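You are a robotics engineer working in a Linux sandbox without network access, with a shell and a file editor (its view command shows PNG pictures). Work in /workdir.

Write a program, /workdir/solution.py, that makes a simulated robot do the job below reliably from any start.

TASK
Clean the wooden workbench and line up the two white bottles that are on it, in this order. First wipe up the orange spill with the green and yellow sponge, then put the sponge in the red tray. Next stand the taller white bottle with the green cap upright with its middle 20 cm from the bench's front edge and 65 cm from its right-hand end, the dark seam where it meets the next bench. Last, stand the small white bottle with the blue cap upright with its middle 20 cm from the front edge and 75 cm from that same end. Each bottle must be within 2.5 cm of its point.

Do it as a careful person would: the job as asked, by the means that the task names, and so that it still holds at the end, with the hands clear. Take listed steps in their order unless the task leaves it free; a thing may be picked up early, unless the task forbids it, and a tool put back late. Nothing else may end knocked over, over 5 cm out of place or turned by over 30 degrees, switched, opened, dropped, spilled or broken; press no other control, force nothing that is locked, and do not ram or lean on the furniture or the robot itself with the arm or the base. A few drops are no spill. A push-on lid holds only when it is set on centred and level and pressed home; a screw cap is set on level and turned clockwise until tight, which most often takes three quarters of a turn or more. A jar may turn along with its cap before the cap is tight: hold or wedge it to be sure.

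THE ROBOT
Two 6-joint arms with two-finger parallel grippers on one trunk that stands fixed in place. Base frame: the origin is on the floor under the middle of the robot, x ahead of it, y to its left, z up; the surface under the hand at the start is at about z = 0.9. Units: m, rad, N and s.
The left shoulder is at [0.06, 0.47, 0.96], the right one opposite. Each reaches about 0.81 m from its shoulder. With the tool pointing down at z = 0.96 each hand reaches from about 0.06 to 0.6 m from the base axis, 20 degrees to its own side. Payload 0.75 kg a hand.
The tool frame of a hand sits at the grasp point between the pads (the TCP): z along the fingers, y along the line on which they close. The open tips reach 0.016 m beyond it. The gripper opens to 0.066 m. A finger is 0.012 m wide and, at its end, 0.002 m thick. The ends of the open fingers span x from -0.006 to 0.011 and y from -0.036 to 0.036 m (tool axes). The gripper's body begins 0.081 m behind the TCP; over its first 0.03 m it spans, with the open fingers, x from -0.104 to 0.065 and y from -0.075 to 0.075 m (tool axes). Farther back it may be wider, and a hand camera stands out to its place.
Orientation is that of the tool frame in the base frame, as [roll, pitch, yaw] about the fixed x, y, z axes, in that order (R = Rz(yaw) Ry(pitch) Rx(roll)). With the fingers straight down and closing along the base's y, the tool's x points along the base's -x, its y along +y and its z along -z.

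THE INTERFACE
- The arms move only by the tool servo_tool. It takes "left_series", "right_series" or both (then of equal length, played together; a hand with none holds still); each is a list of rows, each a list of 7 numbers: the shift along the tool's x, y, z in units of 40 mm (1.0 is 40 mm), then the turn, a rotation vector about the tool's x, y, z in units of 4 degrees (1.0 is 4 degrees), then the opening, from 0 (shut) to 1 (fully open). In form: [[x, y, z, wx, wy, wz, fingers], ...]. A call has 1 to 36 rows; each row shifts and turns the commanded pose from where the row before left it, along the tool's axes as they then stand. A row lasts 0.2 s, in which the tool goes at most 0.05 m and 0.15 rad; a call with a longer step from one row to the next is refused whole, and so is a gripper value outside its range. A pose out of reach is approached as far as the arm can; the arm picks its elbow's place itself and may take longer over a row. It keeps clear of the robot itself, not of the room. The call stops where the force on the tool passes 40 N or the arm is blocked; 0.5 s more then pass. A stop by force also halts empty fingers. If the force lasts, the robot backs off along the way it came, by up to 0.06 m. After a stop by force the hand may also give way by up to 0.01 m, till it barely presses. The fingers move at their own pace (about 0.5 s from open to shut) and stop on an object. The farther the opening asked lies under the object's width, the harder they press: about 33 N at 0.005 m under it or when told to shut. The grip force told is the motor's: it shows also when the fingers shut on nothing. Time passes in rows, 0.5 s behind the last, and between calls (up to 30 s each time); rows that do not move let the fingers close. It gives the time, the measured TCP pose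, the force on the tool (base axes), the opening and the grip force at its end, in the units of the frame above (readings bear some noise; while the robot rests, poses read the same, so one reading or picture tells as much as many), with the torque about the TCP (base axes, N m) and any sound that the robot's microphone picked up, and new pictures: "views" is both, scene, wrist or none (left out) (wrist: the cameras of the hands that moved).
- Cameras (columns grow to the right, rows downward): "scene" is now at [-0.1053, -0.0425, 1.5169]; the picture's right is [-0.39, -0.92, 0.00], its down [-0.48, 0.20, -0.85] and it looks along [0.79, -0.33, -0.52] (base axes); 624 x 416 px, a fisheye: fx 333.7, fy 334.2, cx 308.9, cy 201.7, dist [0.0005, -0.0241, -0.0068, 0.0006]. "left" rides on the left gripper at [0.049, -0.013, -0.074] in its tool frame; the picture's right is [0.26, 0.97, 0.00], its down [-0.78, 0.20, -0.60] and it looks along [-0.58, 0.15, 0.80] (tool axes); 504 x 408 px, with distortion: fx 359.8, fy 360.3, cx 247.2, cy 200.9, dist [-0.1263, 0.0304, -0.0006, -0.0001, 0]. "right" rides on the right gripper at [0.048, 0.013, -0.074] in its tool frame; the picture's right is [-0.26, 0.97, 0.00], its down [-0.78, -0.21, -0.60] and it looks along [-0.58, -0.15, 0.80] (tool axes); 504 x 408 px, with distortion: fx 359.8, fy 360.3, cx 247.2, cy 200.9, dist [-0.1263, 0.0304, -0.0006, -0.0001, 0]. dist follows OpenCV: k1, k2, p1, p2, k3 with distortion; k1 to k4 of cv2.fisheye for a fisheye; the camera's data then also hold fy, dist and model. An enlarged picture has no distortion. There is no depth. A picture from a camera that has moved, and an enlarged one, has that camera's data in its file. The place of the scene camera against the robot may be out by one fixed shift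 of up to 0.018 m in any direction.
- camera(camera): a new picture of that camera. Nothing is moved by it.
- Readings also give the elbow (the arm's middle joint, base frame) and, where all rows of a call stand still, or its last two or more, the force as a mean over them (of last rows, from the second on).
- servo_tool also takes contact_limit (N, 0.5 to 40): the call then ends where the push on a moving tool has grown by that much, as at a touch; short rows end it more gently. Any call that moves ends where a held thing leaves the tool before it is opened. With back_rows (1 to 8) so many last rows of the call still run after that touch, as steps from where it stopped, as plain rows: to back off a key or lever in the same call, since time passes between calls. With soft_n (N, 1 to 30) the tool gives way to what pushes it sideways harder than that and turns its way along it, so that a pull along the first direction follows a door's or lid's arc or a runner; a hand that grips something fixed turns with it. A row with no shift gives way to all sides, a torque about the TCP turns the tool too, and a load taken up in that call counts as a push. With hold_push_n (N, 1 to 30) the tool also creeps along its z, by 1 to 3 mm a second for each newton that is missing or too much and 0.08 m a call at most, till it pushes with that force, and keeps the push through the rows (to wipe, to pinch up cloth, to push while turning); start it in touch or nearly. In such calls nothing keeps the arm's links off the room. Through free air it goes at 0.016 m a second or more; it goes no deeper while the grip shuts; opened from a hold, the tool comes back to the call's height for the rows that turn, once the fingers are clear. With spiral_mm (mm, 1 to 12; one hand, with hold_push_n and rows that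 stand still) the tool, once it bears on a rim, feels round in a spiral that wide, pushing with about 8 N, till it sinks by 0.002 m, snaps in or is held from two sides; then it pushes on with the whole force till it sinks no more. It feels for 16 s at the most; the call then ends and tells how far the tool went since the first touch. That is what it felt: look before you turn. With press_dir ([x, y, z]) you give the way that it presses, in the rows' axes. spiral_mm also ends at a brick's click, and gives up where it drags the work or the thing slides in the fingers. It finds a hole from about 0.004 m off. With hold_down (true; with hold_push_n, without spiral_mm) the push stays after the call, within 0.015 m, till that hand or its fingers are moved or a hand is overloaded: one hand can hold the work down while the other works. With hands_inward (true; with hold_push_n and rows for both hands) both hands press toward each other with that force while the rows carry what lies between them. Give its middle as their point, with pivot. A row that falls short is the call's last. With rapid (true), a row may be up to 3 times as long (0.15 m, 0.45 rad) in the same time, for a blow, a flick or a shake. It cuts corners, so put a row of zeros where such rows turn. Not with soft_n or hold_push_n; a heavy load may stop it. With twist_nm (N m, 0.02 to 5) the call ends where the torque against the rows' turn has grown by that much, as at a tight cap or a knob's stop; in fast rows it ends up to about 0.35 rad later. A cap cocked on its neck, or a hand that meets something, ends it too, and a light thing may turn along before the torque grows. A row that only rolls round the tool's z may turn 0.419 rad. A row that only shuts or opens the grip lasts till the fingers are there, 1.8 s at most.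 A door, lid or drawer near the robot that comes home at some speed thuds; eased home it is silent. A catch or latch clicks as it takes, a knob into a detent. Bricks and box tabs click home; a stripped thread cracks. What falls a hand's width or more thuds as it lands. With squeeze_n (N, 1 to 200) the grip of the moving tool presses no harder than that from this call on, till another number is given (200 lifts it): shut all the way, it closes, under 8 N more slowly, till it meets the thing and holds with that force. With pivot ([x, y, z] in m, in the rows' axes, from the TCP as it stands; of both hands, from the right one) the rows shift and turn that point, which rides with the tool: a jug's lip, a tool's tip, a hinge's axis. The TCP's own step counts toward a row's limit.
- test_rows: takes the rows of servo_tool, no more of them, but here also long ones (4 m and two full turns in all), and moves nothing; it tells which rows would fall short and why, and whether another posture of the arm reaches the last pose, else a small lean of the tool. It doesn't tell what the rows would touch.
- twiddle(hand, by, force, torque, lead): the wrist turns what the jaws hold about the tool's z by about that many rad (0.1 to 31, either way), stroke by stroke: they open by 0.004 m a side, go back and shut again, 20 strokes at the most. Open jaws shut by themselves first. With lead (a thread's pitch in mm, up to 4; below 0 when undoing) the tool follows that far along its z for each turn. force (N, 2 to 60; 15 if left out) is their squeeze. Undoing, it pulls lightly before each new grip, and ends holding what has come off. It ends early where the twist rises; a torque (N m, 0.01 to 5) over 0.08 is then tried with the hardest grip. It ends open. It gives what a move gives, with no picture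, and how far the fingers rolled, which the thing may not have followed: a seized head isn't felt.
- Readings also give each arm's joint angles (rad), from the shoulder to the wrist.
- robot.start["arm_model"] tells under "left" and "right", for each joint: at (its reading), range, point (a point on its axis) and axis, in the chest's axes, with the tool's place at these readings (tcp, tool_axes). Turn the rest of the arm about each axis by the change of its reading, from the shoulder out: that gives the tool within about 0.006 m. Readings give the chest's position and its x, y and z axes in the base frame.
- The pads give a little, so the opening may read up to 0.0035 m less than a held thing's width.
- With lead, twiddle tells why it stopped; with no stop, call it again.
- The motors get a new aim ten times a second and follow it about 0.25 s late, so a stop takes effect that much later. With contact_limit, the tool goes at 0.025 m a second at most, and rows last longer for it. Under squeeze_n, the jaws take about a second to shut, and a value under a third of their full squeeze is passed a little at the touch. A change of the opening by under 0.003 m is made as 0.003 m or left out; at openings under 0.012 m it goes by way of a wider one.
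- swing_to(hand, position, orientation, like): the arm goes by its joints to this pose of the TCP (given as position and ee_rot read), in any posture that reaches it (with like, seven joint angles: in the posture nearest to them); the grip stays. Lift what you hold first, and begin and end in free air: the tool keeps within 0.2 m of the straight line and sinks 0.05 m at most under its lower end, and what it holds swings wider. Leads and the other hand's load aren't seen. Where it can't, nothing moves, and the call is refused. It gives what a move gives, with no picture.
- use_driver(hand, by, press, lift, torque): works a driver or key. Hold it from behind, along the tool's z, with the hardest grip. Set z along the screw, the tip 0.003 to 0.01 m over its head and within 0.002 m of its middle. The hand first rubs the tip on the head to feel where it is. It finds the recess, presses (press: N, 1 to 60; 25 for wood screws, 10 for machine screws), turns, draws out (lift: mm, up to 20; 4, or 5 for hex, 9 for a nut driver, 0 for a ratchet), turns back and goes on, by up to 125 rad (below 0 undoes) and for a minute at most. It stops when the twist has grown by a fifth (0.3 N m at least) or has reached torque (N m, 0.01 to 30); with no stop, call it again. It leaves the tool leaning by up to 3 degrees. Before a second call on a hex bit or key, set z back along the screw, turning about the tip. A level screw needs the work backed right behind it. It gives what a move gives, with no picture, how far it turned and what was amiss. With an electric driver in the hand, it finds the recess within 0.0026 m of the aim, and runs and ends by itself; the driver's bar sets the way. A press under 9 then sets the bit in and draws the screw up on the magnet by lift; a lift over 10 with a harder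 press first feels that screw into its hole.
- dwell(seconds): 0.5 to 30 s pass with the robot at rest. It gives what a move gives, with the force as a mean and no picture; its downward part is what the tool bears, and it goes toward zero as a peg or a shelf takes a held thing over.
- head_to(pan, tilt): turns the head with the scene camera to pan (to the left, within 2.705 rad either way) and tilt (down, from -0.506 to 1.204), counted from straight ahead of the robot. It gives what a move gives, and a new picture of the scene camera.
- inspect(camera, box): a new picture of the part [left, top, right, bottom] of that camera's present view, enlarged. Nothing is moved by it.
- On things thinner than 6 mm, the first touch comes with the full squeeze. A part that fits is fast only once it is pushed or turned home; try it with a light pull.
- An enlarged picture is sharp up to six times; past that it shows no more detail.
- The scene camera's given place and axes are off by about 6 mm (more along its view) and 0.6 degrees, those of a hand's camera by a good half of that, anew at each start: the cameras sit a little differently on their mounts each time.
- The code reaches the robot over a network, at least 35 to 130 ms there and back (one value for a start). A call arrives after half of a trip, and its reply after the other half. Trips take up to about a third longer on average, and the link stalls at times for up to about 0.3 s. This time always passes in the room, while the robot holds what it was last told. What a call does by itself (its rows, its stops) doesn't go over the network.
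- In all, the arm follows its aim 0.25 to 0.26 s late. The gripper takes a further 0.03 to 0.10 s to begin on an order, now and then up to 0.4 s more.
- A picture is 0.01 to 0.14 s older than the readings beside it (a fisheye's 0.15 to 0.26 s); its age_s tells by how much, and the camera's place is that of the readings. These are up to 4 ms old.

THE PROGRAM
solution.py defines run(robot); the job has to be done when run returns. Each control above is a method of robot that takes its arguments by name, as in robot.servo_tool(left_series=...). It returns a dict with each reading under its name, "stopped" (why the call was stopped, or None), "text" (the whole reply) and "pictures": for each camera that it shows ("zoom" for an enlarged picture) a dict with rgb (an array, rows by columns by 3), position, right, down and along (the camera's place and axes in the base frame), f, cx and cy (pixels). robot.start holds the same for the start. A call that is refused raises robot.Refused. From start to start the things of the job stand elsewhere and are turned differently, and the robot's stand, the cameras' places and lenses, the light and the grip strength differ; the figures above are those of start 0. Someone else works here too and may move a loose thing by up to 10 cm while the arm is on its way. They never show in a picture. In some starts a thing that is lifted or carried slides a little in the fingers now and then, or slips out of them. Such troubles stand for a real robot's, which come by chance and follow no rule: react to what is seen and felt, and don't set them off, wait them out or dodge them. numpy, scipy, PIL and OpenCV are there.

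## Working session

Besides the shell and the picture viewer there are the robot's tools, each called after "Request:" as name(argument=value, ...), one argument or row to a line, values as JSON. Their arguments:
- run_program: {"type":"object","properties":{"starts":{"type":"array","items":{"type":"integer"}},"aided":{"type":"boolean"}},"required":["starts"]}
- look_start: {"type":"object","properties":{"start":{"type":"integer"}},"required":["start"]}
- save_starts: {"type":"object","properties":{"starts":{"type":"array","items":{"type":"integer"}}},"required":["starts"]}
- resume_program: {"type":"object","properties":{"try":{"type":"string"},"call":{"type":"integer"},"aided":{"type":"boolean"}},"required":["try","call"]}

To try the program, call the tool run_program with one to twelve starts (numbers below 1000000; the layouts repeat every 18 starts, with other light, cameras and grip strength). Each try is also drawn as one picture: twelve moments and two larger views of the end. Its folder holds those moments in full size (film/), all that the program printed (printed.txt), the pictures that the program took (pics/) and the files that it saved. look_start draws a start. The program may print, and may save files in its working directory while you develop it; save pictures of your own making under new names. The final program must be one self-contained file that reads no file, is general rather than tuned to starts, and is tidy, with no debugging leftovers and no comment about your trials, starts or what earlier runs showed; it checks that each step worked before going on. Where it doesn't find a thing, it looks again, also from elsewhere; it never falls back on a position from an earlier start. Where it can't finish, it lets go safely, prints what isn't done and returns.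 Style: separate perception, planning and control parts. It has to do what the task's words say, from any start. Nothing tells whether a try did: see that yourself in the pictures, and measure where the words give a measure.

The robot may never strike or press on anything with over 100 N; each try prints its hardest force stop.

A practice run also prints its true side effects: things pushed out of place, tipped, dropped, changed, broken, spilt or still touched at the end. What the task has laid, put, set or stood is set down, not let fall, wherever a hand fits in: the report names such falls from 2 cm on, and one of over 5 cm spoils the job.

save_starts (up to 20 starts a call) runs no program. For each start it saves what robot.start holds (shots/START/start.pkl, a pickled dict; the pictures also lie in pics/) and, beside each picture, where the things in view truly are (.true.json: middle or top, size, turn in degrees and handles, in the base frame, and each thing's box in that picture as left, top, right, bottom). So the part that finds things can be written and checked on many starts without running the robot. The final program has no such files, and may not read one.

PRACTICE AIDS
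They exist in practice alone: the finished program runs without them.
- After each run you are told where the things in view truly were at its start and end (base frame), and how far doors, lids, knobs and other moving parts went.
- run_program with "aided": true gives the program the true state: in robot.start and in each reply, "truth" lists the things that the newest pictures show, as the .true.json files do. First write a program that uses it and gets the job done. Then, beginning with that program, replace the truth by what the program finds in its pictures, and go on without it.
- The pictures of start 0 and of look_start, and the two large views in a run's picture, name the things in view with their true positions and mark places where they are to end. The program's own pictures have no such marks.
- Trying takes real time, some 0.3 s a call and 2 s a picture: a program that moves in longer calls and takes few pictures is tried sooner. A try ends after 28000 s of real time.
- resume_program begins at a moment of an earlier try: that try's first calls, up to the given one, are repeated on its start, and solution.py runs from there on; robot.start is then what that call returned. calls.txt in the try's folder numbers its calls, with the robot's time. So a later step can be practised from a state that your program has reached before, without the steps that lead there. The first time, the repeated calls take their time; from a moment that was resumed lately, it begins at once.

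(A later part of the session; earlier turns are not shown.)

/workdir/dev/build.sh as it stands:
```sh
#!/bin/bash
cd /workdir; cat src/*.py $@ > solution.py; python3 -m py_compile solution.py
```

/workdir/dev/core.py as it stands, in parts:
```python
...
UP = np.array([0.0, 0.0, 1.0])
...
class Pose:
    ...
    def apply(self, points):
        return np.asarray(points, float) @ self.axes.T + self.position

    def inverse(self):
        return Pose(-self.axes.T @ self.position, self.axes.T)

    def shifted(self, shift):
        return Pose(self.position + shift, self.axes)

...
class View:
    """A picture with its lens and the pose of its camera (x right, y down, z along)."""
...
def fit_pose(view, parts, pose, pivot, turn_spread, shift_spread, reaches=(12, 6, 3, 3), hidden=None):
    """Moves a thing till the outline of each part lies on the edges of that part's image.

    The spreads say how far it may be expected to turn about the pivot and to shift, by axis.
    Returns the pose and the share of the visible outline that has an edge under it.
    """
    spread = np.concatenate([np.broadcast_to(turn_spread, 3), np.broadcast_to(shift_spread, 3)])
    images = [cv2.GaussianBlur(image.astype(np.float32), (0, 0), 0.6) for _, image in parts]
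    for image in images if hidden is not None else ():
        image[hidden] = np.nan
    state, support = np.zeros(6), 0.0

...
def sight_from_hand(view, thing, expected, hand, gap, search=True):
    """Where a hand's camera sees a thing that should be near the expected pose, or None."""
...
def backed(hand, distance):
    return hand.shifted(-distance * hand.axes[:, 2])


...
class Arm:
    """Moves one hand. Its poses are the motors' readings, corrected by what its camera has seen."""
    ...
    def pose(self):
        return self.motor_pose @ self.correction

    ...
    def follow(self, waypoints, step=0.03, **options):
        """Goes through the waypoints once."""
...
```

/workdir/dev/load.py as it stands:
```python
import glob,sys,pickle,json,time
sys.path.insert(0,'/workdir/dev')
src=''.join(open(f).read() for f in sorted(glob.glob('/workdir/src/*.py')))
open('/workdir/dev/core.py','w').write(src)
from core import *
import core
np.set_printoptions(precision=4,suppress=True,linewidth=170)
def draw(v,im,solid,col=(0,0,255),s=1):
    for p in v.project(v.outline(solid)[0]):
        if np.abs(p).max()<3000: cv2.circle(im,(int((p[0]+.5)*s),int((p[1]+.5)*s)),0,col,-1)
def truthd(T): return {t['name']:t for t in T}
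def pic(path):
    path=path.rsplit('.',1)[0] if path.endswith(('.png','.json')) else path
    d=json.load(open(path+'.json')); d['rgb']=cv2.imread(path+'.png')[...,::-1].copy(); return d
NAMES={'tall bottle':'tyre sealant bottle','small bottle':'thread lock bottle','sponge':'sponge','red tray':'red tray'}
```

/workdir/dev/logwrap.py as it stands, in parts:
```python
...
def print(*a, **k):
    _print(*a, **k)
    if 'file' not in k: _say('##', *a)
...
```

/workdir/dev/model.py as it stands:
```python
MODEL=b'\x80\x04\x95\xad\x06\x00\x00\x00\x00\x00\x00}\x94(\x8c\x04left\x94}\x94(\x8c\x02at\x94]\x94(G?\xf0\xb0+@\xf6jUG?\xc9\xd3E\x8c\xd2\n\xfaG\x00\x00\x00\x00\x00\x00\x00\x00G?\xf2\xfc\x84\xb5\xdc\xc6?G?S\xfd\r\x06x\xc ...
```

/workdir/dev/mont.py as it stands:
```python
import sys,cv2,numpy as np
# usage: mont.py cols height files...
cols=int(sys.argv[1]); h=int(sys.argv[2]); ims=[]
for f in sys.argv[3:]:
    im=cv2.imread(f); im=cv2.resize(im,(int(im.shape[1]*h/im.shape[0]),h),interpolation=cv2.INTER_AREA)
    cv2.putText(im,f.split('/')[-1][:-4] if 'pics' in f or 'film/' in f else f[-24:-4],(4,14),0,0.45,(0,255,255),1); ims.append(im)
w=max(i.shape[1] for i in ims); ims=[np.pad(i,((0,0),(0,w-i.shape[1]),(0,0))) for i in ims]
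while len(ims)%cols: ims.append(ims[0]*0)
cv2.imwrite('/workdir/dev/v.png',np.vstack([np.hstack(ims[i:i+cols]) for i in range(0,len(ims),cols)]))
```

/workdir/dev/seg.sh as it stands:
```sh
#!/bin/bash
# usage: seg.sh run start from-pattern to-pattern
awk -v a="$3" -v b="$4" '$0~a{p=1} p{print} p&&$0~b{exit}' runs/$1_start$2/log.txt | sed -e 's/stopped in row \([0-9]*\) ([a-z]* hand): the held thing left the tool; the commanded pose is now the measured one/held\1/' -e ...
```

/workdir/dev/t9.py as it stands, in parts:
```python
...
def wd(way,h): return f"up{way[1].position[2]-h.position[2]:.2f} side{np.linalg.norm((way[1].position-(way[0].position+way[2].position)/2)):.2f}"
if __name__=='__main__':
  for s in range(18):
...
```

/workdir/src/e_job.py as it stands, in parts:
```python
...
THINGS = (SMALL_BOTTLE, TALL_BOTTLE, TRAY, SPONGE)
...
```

Request:
run_program(
  starts=[7,8,9,10,11,12],
  aided=true,
)

```text
start 7: the program ran to its end; ended at 168 s after 125 calls; force stops 0; side effects: none; picture: runs/014_start7/film.png
truly, at the start (base frame, m): sponge middle [0.3, -0.16, 0.916]; red tray middle [0.454, -0.326, 0.922], turned -70.0 degrees; tyre sealant bottle middle [0.426, 0.099, 0.965], turned 60.0 degrees; tyre bench top top [0.368, 0.02, 0.9], turned -90.0 degrees; thread lock bottle middle [0.304, 0.106, 0.945], turned -68.0 degrees; tube patch middle [0.3, -0.32, 0.901], turned 90.0 degrees; tube patch middle [0.32, -0.36, 0.901], turned 90.0 degrees; tube patch middle [0.3, -0.4, 0.901], turned 90.0 degrees; half-filled inner tube middle [0.4, -0.58, 0.915], turned 130.0 degrees; air hose middle [0.637, 0.043, 0.912]; air chuck middle [0.71, -0.085, 0.957], turned -90.0 degrees
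truly, at the end (base frame, m): sponge middle [0.462, -0.327, 0.92]; red tray middle [0.454, -0.326, 0.922], turned -70.0 degrees; tyre sealant bottle middle [0.421, -0.079, 0.965], turned 73.0 degrees; tyre bench top top [0.368, 0.02, 0.9], turned -90.0 degrees; thread lock bottle middle [0.423, 0.019, 0.945], turned -66.0 degrees; half-filled inner tube middle [0.4, -0.58, 0.915], turned 130.0 degrees; tube patch middle [0.3, -0.4, 0.901], turned 90.0 degrees; scooter wheel middle [0.37, 0.62, 0.925], turned -70.0 degrees; tube patch middle [0.32, -0.36, 0.901], turned 90.0 degrees; tube patch middle [0.3, -0.32, 0.901], turned 90.0 degrees; rubber mallet middle [0.545, 0.32, 0.929], turned 90.0 degrees; patch press start button middle [0.593, -0.6, 0.93], slid to -0.0 (shut 0.0, open 0.003); patch press power switch middle [0.58, -0.655, 0.924], turned to -0.0 degrees (shut 0.0, open 50.0); half-filled inner tube middle [0.36, -0.85, 0.915], turned 130.0 degrees
truly, parts that move: patch press start button slides from 0 (shut) to 3 (open) mm: -0 at the start, -0 to -0 on the way, -0 at the end; patch press power switch turns from 0 (shut) to 50 (open) degrees: -0 at the start, -0 to -0 on the way, -0 at the end; tyre inflator vent button slides from 0 (shut) to 3 (open) mm: -0 at the start, -0 to -0 on the way, -0 at the end; tyre inflator fill button slides from 0 (shut) to 3 (open) mm: -0 at the start, -0 to -0 on the way, -0 at the end; tyre inflator pressure dial turns from 0 (shut) to 120 (open) degrees: -0 at the start, -0 to -0 on the way, -0 at the end; bead breaker lever turns from 0 (shut) to 70 (open) degrees: -0 at the start, -0 to -0 on the way, -0 at the end
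Setback: something has been moved.
The job is done.

start 8: the program ran to its end; ended at 143 s after 118 calls; force stops 0; side effects: none; picture: runs/014_start8/film.png
truly, at the start (base frame, m): sponge middle [0.316, -0.14, 0.916]; red tray middle [0.481, -0.149, 0.922], turned -180.0 degrees; tyre sealant bottle middle [0.483, 0.178, 0.965], turned -26.0 degrees; tyre bench top top [0.418, 0.07, 0.9], turned -90.0 degrees; thread lock bottle middle [0.401, 0.179, 0.945], turned -2.0 degrees; tube patch middle [0.35, -0.27, 0.901], turned 90.0 degrees; tube patch middle [0.37, -0.31, 0.901], turned 90.0 degrees; tube patch middle [0.35, -0.35, 0.901], turned 90.0 degrees; air hose middle [0.687, 0.093, 0.912]; rubber mallet middle [0.595, 0.37, 0.929], turned 90.0 degrees
truly, at the end (base frame, m): sponge middle [0.498, -0.176, 0.92]; red tray middle [0.481, -0.156, 0.922], turned -178.0 degrees; tyre sealant bottle middle [0.471, -0.032, 0.965], turned 21.0 degrees; tyre bench top top [0.418, 0.07, 0.9], turned -90.0 degrees; thread lock bottle middle [0.468, 0.067, 0.945], turned -10.0 degrees; half-filled inner tube middle [0.45, -0.53, 0.915], turned 130.0 degrees; tube patch middle [0.35, -0.35, 0.901], turned 90.0 degrees; tube patch middle [0.37, -0.31, 0.901], turned 90.0 degrees; scooter wheel middle [0.42, 0.67, 0.925], turned -70.0 degrees; tube patch middle [0.35, -0.27, 0.901], turned 90.0 degrees; half-filled inner tube middle [0.41, -0.8, 0.915], turned 130.0 degrees; rubber mallet middle [0.595, 0.37, 0.929], turned 90.0 degrees; patch press power switch middle [0.63, -0.605, 0.924], turned to -0.0 degrees (shut 0.0, open 50.0); patch press start button middle [0.643, -0.55, 0.93], slid to -0.0 (shut 0.0, open 0.003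)
truly, parts that move: patch press power switch turns from 0 (shut) to 50 (open) degrees: -0 at the start, -0 to -0 on the way, -0 at the end; patch press start button slides from 0 (shut) to 3 (open) mm: -0 at the start, -0 to -0 on the way, -0 at the end; tyre inflator vent button slides from 0 (shut) to 3 (open) mm: -0 at the start, -0 to -0 on the way, -0 at the end; tyre inflator fill button slides from 0 (shut) to 3 (open) mm: -0 at the start, -0 to -0 on the way, -0 at the end; tyre inflator pressure dial turns from 0 (shut) to 120 (open) degrees: -0 at the start, -0 to -0 on the way, -0 at the end; bead breaker lever turns from 0 (shut) to 70 (open) degrees: -0 at the start, -0 to -0 on the way, -0 at the end; compressor power switch turns from 0 (shut) to 50 (open) degrees: -0 at the start, -0 to -0 on the way, -0 at the end
The job is done.

start 9: the program ran to its end; ended at 149 s after 111 calls; force stops 0; side effects: none; picture: runs/014_start9/film.png
truly, at the start (base frame, m): sponge middle [0.41, -0.147, 0.916]; red tray middle [0.525, -0.343, 0.922], turned 91.0 degrees; tyre sealant bottle middle [0.489, 0.169, 0.965], turned 92.0 degrees; tyre bench top top [0.418, 0.02, 0.9], turned -90.0 degrees; thread lock bottle middle [0.429, 0.196, 0.945], turned 52.0 degrees; tube patch middle [0.35, -0.32, 0.901], turned 90.0 degrees; tube patch middle [0.37, -0.36, 0.901], turned 90.0 degrees; tube patch middle [0.35, -0.4, 0.901], turned 90.0 degrees
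truly, at the end (base frame, m): sponge middle [0.528, -0.338, 0.92]; red tray middle [0.521, -0.359, 0.922], turned 91.0 degrees; tyre sealant bottle middle [0.47, -0.082, 0.965], turned 51.0 degrees; tyre bench top top [0.418, 0.02, 0.9], turned -90.0 degrees; thread lock bottle middle [0.468, 0.017, 0.945], turned 39.0 degrees; tube patch middle [0.35, -0.4, 0.901], turned 90.0 degrees; half-filled inner tube middle [0.45, -0.58, 0.915], turned 130.0 degrees; tube patch middle [0.37, -0.36, 0.901], turned 90.0 degrees; scooter wheel middle [0.42, 0.62, 0.925], turned -70.0 degrees; tube patch middle [0.35, -0.32, 0.901], turned 90.0 degrees; rubber mallet middle [0.595, 0.32, 0.929], turned 90.0 degrees; half-filled inner tube middle [0.41, -0.85, 0.915], turned 130.0 degrees; patch press start button middle [0.643, -0.6, 0.93], slid to -0.0 (shut 0.0, open 0.003)
truly, parts that move: patch press start button slides from 0 (shut) to 3 (open) mm: -0 at the start, -0 to -0 on the way, -0 at the end; patch press power switch turns from 0 (shut) to 50 (open) degrees: -0 at the start, -0 to -0 on the way, -0 at the end; tyre inflator vent button slides from 0 (shut) to 3 (open) mm: -0 at the start, -0 to -0 on the way, -0 at the end; tyre inflator fill button slides from 0 (shut) to 3 (open) mm: -0 at the start, -0 to -0 on the way, -0 at the end; tyre inflator pressure dial turns from 0 (shut) to 120 (open) degrees: -0 at the start, -0 to -0 on the way, -0 at the end; bead breaker lever turns from 0 (shut) to 70 (open) degrees: -0 at the start, -0 to -0 on the way, -0 at the end; compressor power switch turns from 0 (shut) to 50 (open) degrees: -0 at the start, -0 to -0 on the way, -0 at the end
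The job is done.

start 10: the program ran to its end; ended at 161 s after 117 calls; force stops 0; side effects: none; picture: runs/014_start10/film.png
truly, at the start (base frame, m): sponge middle [0.405, -0.148, 0.916]; red tray middle [0.447, -0.337, 0.922], turned 167.0 degrees; tyre sealant bottle middle [0.441, 0.126, 0.965], turned 99.0 degrees; tyre bench top top [0.368, 0.02, 0.9], turned -90.0 degrees; thread lock bottle middle [0.261, 0.155, 0.945], turned -34.0 degrees; tube patch middle [0.3, -0.32, 0.901], turned 90.0 degrees; tube patch middle [0.32, -0.36, 0.901], turned 90.0 degrees; tube patch middle [0.3, -0.4, 0.901], turned 90.0 degrees; air hose middle [0.637, 0.043, 0.912]; half-filled inner tube middle [0.4, -0.58, 0.915], turned 130.0 degrees; air chuck middle [0.71, -0.085, 0.957], turned -90.0 degrees
truly, at the end (base frame, m): sponge middle [0.465, -0.341, 0.92]; red tray middle [0.447, -0.337, 0.922], turned 167.0 degrees; tyre sealant bottle middle [0.419, -0.083, 0.965], turned 64.0 degrees; tyre bench top top [0.368, 0.02, 0.9], turned -90.0 degrees; thread lock bottle middle [0.422, 0.015, 0.945], turned -39.0 degrees; half-filled inner tube middle [0.4, -0.58, 0.915], turned 130.0 degrees; tube patch middle [0.3, -0.4, 0.901], turned 90.0 degrees; scooter wheel middle [0.37, 0.62, 0.925], turned -70.0 degrees; tube patch middle [0.32, -0.36, 0.901], turned 90.0 degrees; tube patch middle [0.3, -0.32, 0.901], turned 90.0 degrees; rubber mallet middle [0.545, 0.32, 0.929], turned 90.0 degrees; patch press start button middle [0.593, -0.6, 0.93], slid to -0.0 (shut 0.0, open 0.003); patch press power switch middle [0.58, -0.655, 0.924], turned to -0.0 degrees (shut 0.0, open 50.0); half-filled inner tube middle [0.36, -0.85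, 0.915], turned 130.0 degrees
truly, parts that move: patch press start button slides from 0 (shut) to 3 (open) mm: -0 at the start, -0 to -0 on the way, -0 at the end; patch press power switch turns from 0 (shut) to 50 (open) degrees: -0 at the start, -0 to -0 on the way, -0 at the end; tyre inflator vent button slides from 0 (shut) to 3 (open) mm: -0 at the start, -0 to -0 on the way, -0 at the end; tyre inflator fill button slides from 0 (shut) to 3 (open) mm: -0 at the start, -0 to -0 on the way, -0 at the end; tyre inflator pressure dial turns from 0 (shut) to 120 (open) degrees: -0 at the start, -0 to -0 on the way, -0 at the end; bead breaker lever turns from 0 (shut) to 70 (open) degrees: -0 at the start, -0 to -0 on the way, -0 at the end
The job is done.

start 11: the program ran to its end; ended at 148 s after 109 calls; force stops 0; side effects: none; picture: runs/014_start11/film.png
truly, at the start (base frame, m): sponge middle [0.282, -0.176, 0.916]; red tray middle [0.456, -0.243, 0.922], turned -107.0 degrees; tyre sealant bottle middle [0.422, 0.122, 0.965], turned -136.0 degrees; tyre bench top top [0.368, 0.02, 0.9], turned -90.0 degrees; thread lock bottle middle [0.321, 0.107, 0.945], turned 114.0 degrees; tube patch middle [0.3, -0.32, 0.901], turned 90.0 degrees; tube patch middle [0.32, -0.36, 0.901], turned 90.0 degrees; tube patch middle [0.3, -0.4, 0.901], turned 90.0 degrees; air hose middle [0.637, 0.043, 0.912]; rubber mallet middle [0.545, 0.32, 0.929], turned 90.0 degrees
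truly, at the end (base frame, m): sponge middle [0.457, -0.245, 0.92]; red tray middle [0.456, -0.243, 0.922], turned -107.0 degrees; tyre sealant bottle middle [0.421, -0.083, 0.965], turned -131.0 degrees; tyre bench top top [0.368, 0.02, 0.9], turned -90.0 degrees; thread lock bottle middle [0.419, 0.017, 0.945], turned 112.0 degrees; half-filled inner tube middle [0.4, -0.58, 0.915], turned 130.0 degrees; tube patch middle [0.3, -0.4, 0.901], turned 90.0 degrees; scooter wheel middle [0.37, 0.62, 0.925], turned -70.0 degrees; tube patch middle [0.32, -0.36, 0.901], turned 90.0 degrees; tube patch middle [0.3, -0.32, 0.901], turned 90.0 degrees; rubber mallet middle [0.545, 0.32, 0.929], turned 90.0 degrees; patch press start button middle [0.593, -0.6, 0.93], slid to -0.0 (shut 0.0, open 0.003); patch press power switch middle [0.58, -0.655, 0.924], turned to -0.0 degrees (shut 0.0, open 50.0); half-filled inner tube middle [0.36, -0.85, 0.915], turned 130.0 degrees
truly, parts that move: patch press start button slides from 0 (shut) to 3 (open) mm: -0 at the start, -0 to -0 on the way, -0 at the end; patch press power switch turns from 0 (shut) to 50 (open) degrees: -0 at the start, -0 to -0 on the way, -0 at the end; tyre inflator vent button slides from 0 (shut) to 3 (open) mm: -0 at the start, -0 to -0 on the way, -0 at the end; tyre inflator fill button slides from 0 (shut) to 3 (open) mm: -0 at the start, -0 to -0 on the way, -0 at the end; tyre inflator pressure dial turns from 0 (shut) to 120 (open) degrees: -0 at the start, -0 to -0 on the way, -0 at the end; bead breaker lever turns from 0 (shut) to 70 (open) degrees: -0 at the start, -0 to -0 on the way, -0 at the end
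The job is done.

start 12: the program ran to its end; ended at 151 s after 111 calls; force stops 0; side effects: none; picture: runs/014_start12/film.png
truly, at the start (base frame, m): sponge middle [0.26, -0.168, 0.916]; red tray middle [0.438, -0.292, 0.922], turned 86.0 degrees; tyre sealant bottle middle [0.445, 0.058, 0.965], turned -90.0 degrees; tyre bench top top [0.368, -0.03, 0.9], turned -90.0 degrees; thread lock bottle middle [0.309, 0.077, 0.945], turned 145.0 degrees; tube patch middle [0.3, -0.37, 0.901], turned 90.0 degrees; tube patch middle [0.32, -0.41, 0.901], turned 90.0 degrees; tube patch middle [0.3, -0.45, 0.901], turned 90.0 degrees; air hose middle [0.637, -0.007, 0.912]; air chuck middle [0.71, -0.135, 0.957], turned -90.0 degrees; half-filled inner tube middle [0.4, -0.63, 0.915], turned 130.0 degrees; rubber mallet middle [0.545, 0.27, 0.929], turned 90.0 degrees
truly, at the end (base frame, m): sponge middle [0.441, -0.305, 0.92]; red tray middle [0.438, -0.292, 0.922], turned 86.0 degrees; tyre sealant bottle middle [0.423, -0.126, 0.965], turned -119.0 degrees; tyre bench top top [0.368, -0.03, 0.9], turned -90.0 degrees; thread lock bottle middle [0.42, -0.032, 0.945], turned 146.0 degrees; tube patch middle [0.3, -0.45, 0.901], turned 90.0 degrees; scooter wheel middle [0.37, 0.57, 0.925], turned -70.0 degrees; tube patch middle [0.32, -0.41, 0.901], turned 90.0 degrees; half-filled inner tube middle [0.4, -0.63, 0.915], turned 130.0 degrees; tube patch middle [0.3, -0.37, 0.901], turned 90.0 degrees; rubber mallet middle [0.545, 0.27, 0.929], turned 90.0 degrees; patch press start button middle [0.593, -0.65, 0.93], slid to -0.0 (shut 0.0, open 0.003); patch press power switch middle [0.58, -0.705, 0.924], turned to -0.0 degrees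 (shut 0.0, open 50.0)
truly, parts that move: patch press start button slides from 0 (shut) to 3 (open) mm: -0 at the start, -0 to -0 on the way, -0 at the end; patch press power switch turns from 0 (shut) to 50 (open) degrees: -0 at the start, -0 to -0 on the way, -0 at the end; tyre inflator vent button slides from 0 (shut) to 3 (open) mm: -0 at the start, -0 to -0 on the way, -0 at the end; tyre inflator fill button slides from 0 (shut) to 3 (open) mm: -0 at the start, -0 to -0 on the way, -0 at the end; tyre inflator pressure dial turns from 0 (shut) to 120 (open) degrees: -0 at the start, -0 to -0 on the way, -0 at the end; bead breaker lever turns from 0 (shut) to 70 (open) degrees: -0 at the start, -0 to -0 on the way, -0 at the end; compressor power switch turns from 0 (shut) to 50 (open) degrees: -0 at the start, -0 to -0 on the way, -0 at the end
The job is done.
```

```bash
cd /workdir && cat > dev/ev.py <<'EOF'
import sys,re,glob,ast,numpy as np
# lists noteworthy events of the logs of a run
for d in sorted(sum((glob.glob(f'/workdir/runs/{a}*') for a in sys.argv[1:]),[]),key=lambda d:(d.split('/')[-1][:3],int(d.split('start')[-1]))):
    print('==',d.split('/')[-1]); last={}; released=False
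    for line in open(d+'/log.txt'):
        line=line.rstrip().replace(', ',',')
        if line.startswith('##'): print('  ',line); continue
        if 'sight' in line and line.startswith('  '):
            if 'NONE' in line: print('  ',line.strip())
            else:
                sh=np.array(ast.literal_eval(re.search(r'shift (\[.*?\])',line).group(1))); tu=np.array(ast.literal_eval(re.search(r'turn (\[.*?\])',line).group(1)))
                first='corr [0.0,0.0,0.0]' in line
                if np.linalg.norm(sh)>(20 if first else 6) or np.linalg.norm(tu)>(9 if first else 5): print('  ',line.strip()[:110])
            continue
        parts=line.split(' | '); head=parts[0]; notes=[]
        if 'STOP' in head and 'held thing' not in head: notes.append(head[head.index('STOP'):][:90])
        if 'SOUND' in head: notes.append(head[head.index('SOUND'):])
        m=re.search(r'F(\[.*?\])',head)
        if m and np.linalg.norm(ast.literal_eval(m.group(1)))>37: notes.append('F'+m.group(1))
        g=re.search(r'g([\d.]+)/([\d.]+)',head); holding=g and float(g.group(2))>2
        for p in parts[1:]:
            name=p[:5]; c=np.array(ast.literal_eval(re.search(r'(\[.*?\])',p).group(1))); x=float(p.split()[-1]) if p.split()[-1]!='None' else 0
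            mv=np.linalg.norm(c-last[name]) if name in last else np.nan; last[name]=c
            if name=='red t' and not mv<0.003: notes.append(p)
            if name in('tall ','small') and (x>4 or (not holding and not mv<0.004)): notes.append(p)
            if name=='spong' and (x-c[2]>0.0235 or (not holding and not mv<0.006 and 'straddle' not in head)): notes.append(p)
        if notes: print('  ',' '.join(head.split()[:4]),'|',' | '.join(notes))
EOF
python3 dev/ev.py 014
```

```text
== 014_start7
   ## Setback: something has been moved.
   ## The job is done.
== 014_start8
   37 ser move<bring r14 | red t [0.482,-0.158,0.922] 0
   54 ser rise<set_down r4 | spong [0.5,-0.155,0.929] 0.955
   55 ser park<clear_hands r6 | spong [0.498,-0.176,0.92] 0.936
   ## The job is done.
== 014_start9
   sight sponge tool-axes shift [15.6,7.5,10.6] turn [-2.5,5.2,-3.0] in-tool [14.6,6.0,103.4] corr [0.0,0.0,0.0] 
   43 ser set_fingers<let_go r2 | red t [0.526,-0.355,0.922] 0
   44 ser rise<set_down r2 | red t [0.522,-0.358,0.922] 0
   50 ser rise<set_down r4 | spong [0.528,-0.338,0.92] 0.936
   sight small bottle tool-axes shift [3.7,-1.9,-10.6] turn [1.6,3.4,-0.7] in-tool [31.4,-2.0,75.6] corr [0.0,5.7
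   ## The job is done.
== 014_start10
   sight sponge tool-axes shift [-2.8,-2.6,-2.8] turn [7.5,-0.1,-6.2] in-tool [9.6,-2.6,20.3] corr [1.9,-0.8,0.7]
   sight small bottle tool-axes shift [2.8,-0.5,-6.3] turn [-0.6,0.7,-0.1] in-tool [33.1,-1.4,74.1] corr [6.0,8.2
   ## The job is done.
== 014_start11
   48 ser rise<set_down r4 | spong [0.457,-0.245,0.92] 0.936
   ## The job is done.
== 014_start12
   sight small bottle tool-axes shift [2.3,0.7,-5.5] turn [0.1,1.6,0.5] in-tool [28.5,3.4,82.2] corr [1.2,0.5,-5.
   ## The job is done.
```

```bash
cd /workdir && dev/seg.sh 014 8 "rub<rub_over" "park<clear"; echo; dev/seg.sh 014 9 "move<bring" "park<clear" ; echo; grep -B7 Setback runs/014_start7/log.txt | cut -c1-170; grep " survey" runs/014_start7/log.txt | cut -c1-170
```

```text
33 ser rub<rub_over r36 t49 p[0.48,0.003,0.92] F[17.3,23.9,14.0] g0.030/12.1 | spong [0.479,0.009,0.916] 0.936
34 ser rub<rub_over r4 t50 p[0.468,0.009,0.92] F[-11.3,-21.4,3.3] g0.030/12.0 | spong [0.467,0.013,0.916] 0.935
35 ser rise<rub_over r3 t51 p[0.458,0.015,0.927] F[-15.6,-20.3,-3.5] g0.030/11.5 | spong [0.458,0.02,0.918] 0.935
36 ser rise<rub_over r2 t52 p[0.458,0.017,0.94] F[-17.8,-21.3,-3.8] g0.030/11.0 | spong [0.457,0.022,0.928] 0.946
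37 ser move<bring r14 t56 p[0.498,-0.148,0.974] F[16.5,14.6,0.5] g0.030/10.8 | spong [0.499,-0.142,0.965] 0.982 | red t [0.482,-0.158,0.922] 0
38 ser move<bring r1 t57 p[0.5,-0.152,0.99] F[15.8,13.2,1.3] g0.030/11.6 | spong [0.502,-0.147,0.98] 0.999
39 ins zoom<notice_moves
40 ins zoom<find_residue | spong [0.502,-0.147,0.981] 0.999
41 ser lower<set_down r7 t59 p[0.5,-0.153,0.959] F[4.9,4.0,5.2] g0.030/11.3 | spong [0.501,-0.148,0.949] 0.969
42 ser lower<set_down r3 t60 p[0.499,-0.155,0.952] F[-12.5,-12.2,-3.0] g0.030/11.3 | spong [0.5,-0.149,0.943] 0.962
43 ser lower<set_down r3 t61 p[0.5,-0.155,0.944] F[-13.5,-12.8,-1.3] g0.030/11.3 | spong [0.501,-0.149,0.935] 0.953
44 ser lower<set_down r3 t62 p[0.502,-0.151,0.941] F[-3.2,-3.2,4.0] g0.030/10.6 | spong [0.503,-0.145,0.932] 0.951
45 ser lower<set_down r3 t63 p[0.501,-0.151,0.936] F[3.2,3.3,6.1] g0.030/11.5 | spong [0.502,-0.145,0.926] 0.946
46 ser lower<set_down r3 t65 p[0.5,-0.152,0.932] F[3.7,3.2,6.0] g0.030/10.4 | spong [0.501,-0.146,0.923] 0.941
47 ser lower<set_down r3 t66 p[0.5,-0.152,0.929] F[2.9,2.4,7.5] g0.030/11.8 | spong [0.501,-0.146,0.922] 0.939
48 ser set_fingers<let_go r2 t67 p[0.5,-0.152,0.925] F[-2.3,-2.7,3.9] g0.066/0.0 | spong [0.501,-0.146,0.92] 0.936 | red t [0.481,-0.156,0.922] 0
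49 ser rise<set_down r2 t68 p[0.497,-0.154,0.927] F[-7.8,-7.7,-4.3] g0.066/0.0 | spong [0.501,-0.149,0.92] 0.936
50 ser rise<set_down r2 t69 p[0.497,-0.154,0.931] F[-3.5,-4.2,-7.6] g0.066/0.1
51 ser rise<set_down r1 t70 p[0.496,-0.155,0.936] F[-0.2,-0.3,-7.5] g0.066/0.0
52 ser set_fingers<set_down r2 t71 p[0.496,-0.155,0.937] F[-0.4,-0.9,-8.2] g0.054/2.0 | spong [0.501,-0.15,0.921] 0.937
53 ser set_fingers<set_down r2 t72 p[0.496,-0.154,0.938] F[4.5,3.0,-5.2] g0.066/0.0 | spong [0.5,-0.149,0.92] 0.936
54 ser rise<set_down r4 t74 p[0.496,-0.154,0.969] F[0.4,-0.2,-8.6] g0.066/0.0 | spong [0.5,-0.155,0.929] 0.955
55 ser park<clear_hands r6 t75 p[0.467,-0.153,1.044] F[1.0,0.0,-8.3] g0.066/0.1 | spong [0.498,-0.176,0.92] 0.936

35 ser move<bring r25 t57 p[0.529,-0.351,0.982] F[8.3,2.3,4.3] g0.030/11.4 | spong [0.53,-0.351,0.977] 0.997
36 ins zoom<notice_moves | spong [0.53,-0.351,0.977] 0.996
37 ins zoom<find_residue
38 ser lower<set_down r7 t60 p[0.53,-0.354,0.935] F[2.3,-0.2,6.4] g0.030/11.1 | spong [0.532,-0.356,0.93] 0.949
39 ser lower<set_down r3 t61 p[0.53,-0.354,0.928] F[0.5,-0.6,5.3] g0.030/11.3 | spong [0.532,-0.355,0.923] 0.942
40 ser lower<set_down r3 t62 p[0.53,-0.353,0.925] F[-4.3,-2.9,4.2] g0.030/11.5 | spong [0.532,-0.355,0.921] 0.939
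41 ser lower<set_down r2 t63 p[0.531,-0.353,0.922] F[2.9,1.0,9.4] g0.030/11.8 | spong [0.532,-0.355,0.92] 0.937
42 ser lower<set_down r3 t65 p[0.532,-0.352,0.92] F[5.8,1.4,16.3] g0.030/12.0
43 ser set_fingers<let_go r2 t66 p[0.532,-0.348,0.922] F[-1.3,1.9,14.2] g0.065/0.1 | spong [0.533,-0.35,0.92] 0.936 | red t [0.526,-0.355,0.922] 0
44 ser rise<set_down r2 t67 p[0.528,-0.351,0.923] F[-7.4,-0.4,0.4] g0.066/0.1 | spong [0.529,-0.352,0.92] 0.936 | red t [0.522,-0.358,0.922] 0
45 ser rise<set_down r2 t68 p[0.525,-0.353,0.926] F[-6.3,-0.5,-6.9] g0.066/0.2 | spong [0.528,-0.353,0.92] 0.936 | red t [0.521,-0.359,0.922] 0
46 ser rise<set_down r2 t69 p[0.526,-0.353,0.931] F[4.5,2.0,-7.5] g0.066/0.1
47 ser rise<set_down r1 t70 p[0.525,-0.354,0.937] F[0.8,0.4,-9.2] g0.066/0.2
48 ser set_fingers<set_down r2 t71 p[0.525,-0.353,0.938] F[1.3,0.5,-6.8] g0.054/2.6 | spong [0.529,-0.352,0.921] 0.937
49 ser set_fingers<set_down r2 t72 p[0.526,-0.354,0.939] F[1.4,1.6,-6.9] g0.066/0.1 | spong [0.528,-0.352,0.92] 0.936
50 ser rise<set_down r4 t74 p[0.525,-0.353,0.971] F[-0.7,0.1,-8.7] g0.066/0.1 | spong [0.528,-0.338,0.92] 0.936
51 ser park<clear_hands r6 t76 p[0.495,-0.356,1.046] F[0.8,-0.5,-8.5] g0.066/0.0

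57 ins zoom<survey
    survey {'small': ([0.305, 0.105], 0), 'tall ': ([0.427, 0.098], 0), 'red t': ([0.456, -0.328], 0), 'spong': ([0.465, -0.329], 0)} corner [0.2187, -0.7302]
58 ins zoom<find_residue
59 ser move<take r22 t91 p[0.394, 0.044, 1.019] F[-11.3, -16.5, -1.7] g0.066/0.0
60 ser move<take r1 t92 p[0.397, 0.05, 1.027] F[-12.9, -16.1, -4.2] g0.066/0.0
61 ins zoom<notice_moves
62 ins zoom<notice_moves
## Setback: something has been moved.
    survey {'small': ([0.305, 0.105], 0), 'tall ': ([0.426, 0.098], 0), 'red t': ([0.456, -0.328], 0), 'spong': ([0.3, -0.161], 0)} corner [0.2187, -0.7302]
    survey {'small': ([0.305, 0.105], 0), 'tall ': ([0.427, 0.098], 0), 'red t': ([0.456, -0.328], 0), 'spong': ([0.465, -0.329], 0)} corner [0.2187, -0.7302]
    survey {'small': ([0.305, 0.105], 0), 'tall ': ([0.427, 0.098], 0), 'red t': ([0.456, -0.328], 0), 'spong': ([0.465, -0.329], 0)} corner [0.2187, -0.7302]
    survey {'small': ([0.305, 0.105], 0), 'tall ': ([0.421, -0.08], 0), 'red t': ([0.456, -0.328], 0), 'spong': ([0.465, -0.329], 0)} corner [0.2187, -0.7302]
    survey {'small': ([0.424, 0.017], 0), 'tall ': ([0.421, -0.08], 0), 'red t': ([0.456, -0.328], 0), 'spong': ([0.465, -0.329], 0)} corner [0.2187, -0.7302]
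```

```bash
cd /workdir && ls runs/014_start7/pics/*.png | xargs -n1 basename | sed -n 24,36p | tr '\n' ' '; cat > dev/exp3.py <<'EOF'

def run(robot):
    import pickle
    st=dict(robot.start)
    st.setdefault('arm_model', pickle.loads(MODEL))
    robot.start=st
    arm=Arm(robot,'right')
    def show(tag):
        r=robot.dwell(seconds=0.5)
        t=[t for t in r['truth'] if t['name']=='sponge'][0]
        print(tag,np.round(arm.pose.position,4),arm.gap,t['centre'],t.get('top_z'))
    show('start')
    arm.follow([arm.pose.shifted(0.06*UP)],0.031); show('up')
    arm.follow([backed(arm.pose,0.08)],0.015); show('back')
EOF
dev/build.sh dev/model.py dev/exp3.py
```

```text
068_zoom.png 072_zoom.png 073_zoom.png 078_zoom.png 079_zoom.png 080_zoom.png 081_zoom.png 082_zoom.png 085_zoom.png 086_zoom.png 087_left.png 089_left.png 099_zoom.png 
```

Request:
resume_program(
  try="012_start3",
  call=43,
  aided=true,
)

```text
start 3: the program ran to its end; ended at 71 s after 5 calls; force stops 0; side effects: none; picture: runs/015_start3/film.png
truly, at the start (base frame, m): sponge middle [0.272, -0.16, 0.916]; red tray middle [0.446, -0.335, 0.922], turned -94.0 degrees; tyre sealant bottle middle [0.433, 0.192, 0.965], turned 91.0 degrees; tyre bench top top [0.368, 0.02, 0.9], turned -90.0 degrees; thread lock bottle middle [0.365, 0.185, 0.945], turned 148.0 degrees; tube patch middle [0.3, -0.32, 0.901], turned 90.0 degrees; tube patch middle [0.32, -0.36, 0.901], turned 90.0 degrees; tube patch middle [0.3, -0.4, 0.901], turned 90.0 degrees; air hose middle [0.637, 0.044, 0.912]; rubber mallet middle [0.545, 0.32, 0.929], turned 90.0 degrees
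truly, at the end (base frame, m): sponge middle [0.453, -0.353, 0.92]; red tray middle [0.446, -0.335, 0.922], turned -94.0 degrees; tyre sealant bottle middle [0.433, 0.192, 0.965], turned 91.0 degrees; tyre bench top top [0.368, 0.02, 0.9], turned -90.0 degrees; thread lock bottle middle [0.365, 0.185, 0.945], turned 148.0 degrees; tube patch middle [0.32, -0.36, 0.901], turned 90.0 degrees; tube patch middle [0.3, -0.32, 0.901], turned 90.0 degrees; tube patch middle [0.3, -0.4, 0.901], turned 90.0 degrees; half-filled inner tube middle [0.4, -0.58, 0.915], turned 130.0 degrees; scooter wheel middle [0.37, 0.62, 0.925], turned -70.0 degrees; patch press start button middle [0.593, -0.6, 0.93], slid to -0.0 (shut 0.0, open 0.003); rubber mallet middle [0.545, 0.32, 0.929], turned 90.0 degrees; patch press power switch middle [0.581, -0.655, 0.924], turned to -0.0 degrees (shut 0.0, open 50.0); air chuck middle [0.71, -0.085, 0.957], turned -90.0 degrees; bead breaker lever middle [0.798, -0.3, 1.225], turned to -0.0 degrees (shut 0.0, open 70.0); small tyre middle [0.448, -0.436, 0.61], turned -59.0 degrees
truly, parts that move: bead breaker lever turns from 0 (shut) to 70 (open) degrees: -0 at the start, -0 to -0 on the way, -0 at the end; patch press start button slides from 0 (shut) to 3 (open) mm: -0 at the start, -0 to -0 on the way, -0 at the end; patch press power switch turns from 0 (shut) to 50 (open) degrees: -0 at the start, -0 to -0 on the way, -0 at the end
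start [ 0.4563 -0.3511  0.925 ] 0.066 [0.455, -0.352, 0.92] 0.936
up [ 0.4506 -0.3525  0.9615] 0.066 [0.453, -0.353, 0.92] 0.936
back [ 0.422  -0.3489  1.0367] 0.066 [0.453, -0.353, 0.92] 0.936
```

```bash
cd /workdir && python3 dev/mont.py 2 480 runs/014_start7/pics/072_zoom.png runs/014_start7/pics/073_zoom.png
```

```text
(no output)
```

View /workdir/dev/v.png

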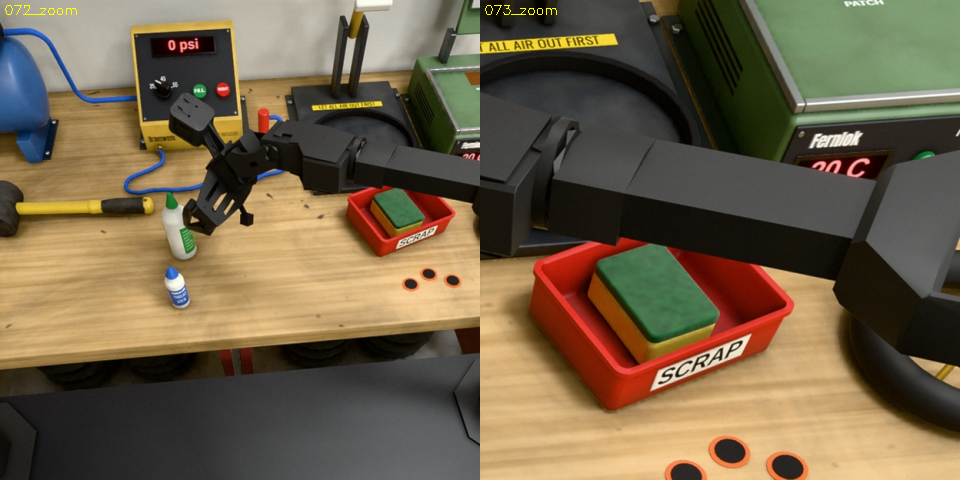

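```bash
cd /workdir && cat > dev/sv.py <<'EOF'
from load import *
# usage: sv.py run_start idx... : draws wrist sightings (red: fit, blue: expected)
TH={t.name:t for t in THINGS}
def load_sight(e):
    v=View(e['pic']); return v,TH[e['thing']],Pose(*e['expected']),Pose(*e['hand']),e['gap'],e['search']
if __name__=='__main__':
    ims=[]
    for a in sys.argv[1:]:
        d,ns=a.split(':'); S=pickle.load(open(f'/workdir/runs/{d}/sights.pkl','rb'))
        for e in S:
            if str(e['n']) not in ns.split(','): continue
            v,th,ex,hand,gap,search=load_sight(e); seen=sight_from_hand(v,th,ex,hand,gap,search); im=v.rgb[...,::-1].copy()
            for solid,_ in th.parts(v.colours):
                draw(v,im,ex.apply(solid),(255,0,0))
                if seen: draw(v,im,seen.apply(solid))
            cv2.putText(im,f"{d} {e['n']}",(4,14),0,0.45,(0,255,255),1); ims.append(im)
            print(d,e['n'],seen and np.round(hand.inverse().apply(seen.position)*1000,1))
    c=min(3,len(ims))
    while len(ims)%c: ims.append(ims[0]*0)
    cv2.imwrite('/workdir/dev/v.png',np.vstack([np.hstack(ims[i:i+c]) for i in range(0,len(ims),c)]))
EOF
grep -B1 "sight small" runs/014_start9/log.txt | cut -c1-30 | head -4;  grep -B1 "sight tall" runs/012_start5/log.txt | grep cam | cut -c1-10; python3 dev/sv.py 012_start5:61,63,75,77 014_start9:$(grep -B1 "sight small" runs/014_start9/log.txt | grep cam | cut -d' ' -f1 | tr '\n' ',')
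```

```text
90 cam view<sight
    sight small bottle tool-ax
--
92 cam view<sight
61 cam vie
63 cam vie
76 cam vie
78 cam vie
012_start5 61 [ 53.2  -5.3 128.5]
012_start5 63 [ 47.7   5.3 101.8]
014_start9 90 [ 14.7  -3.7 135.9]
014_start9 92 [31.4 -2.  75.6]
```

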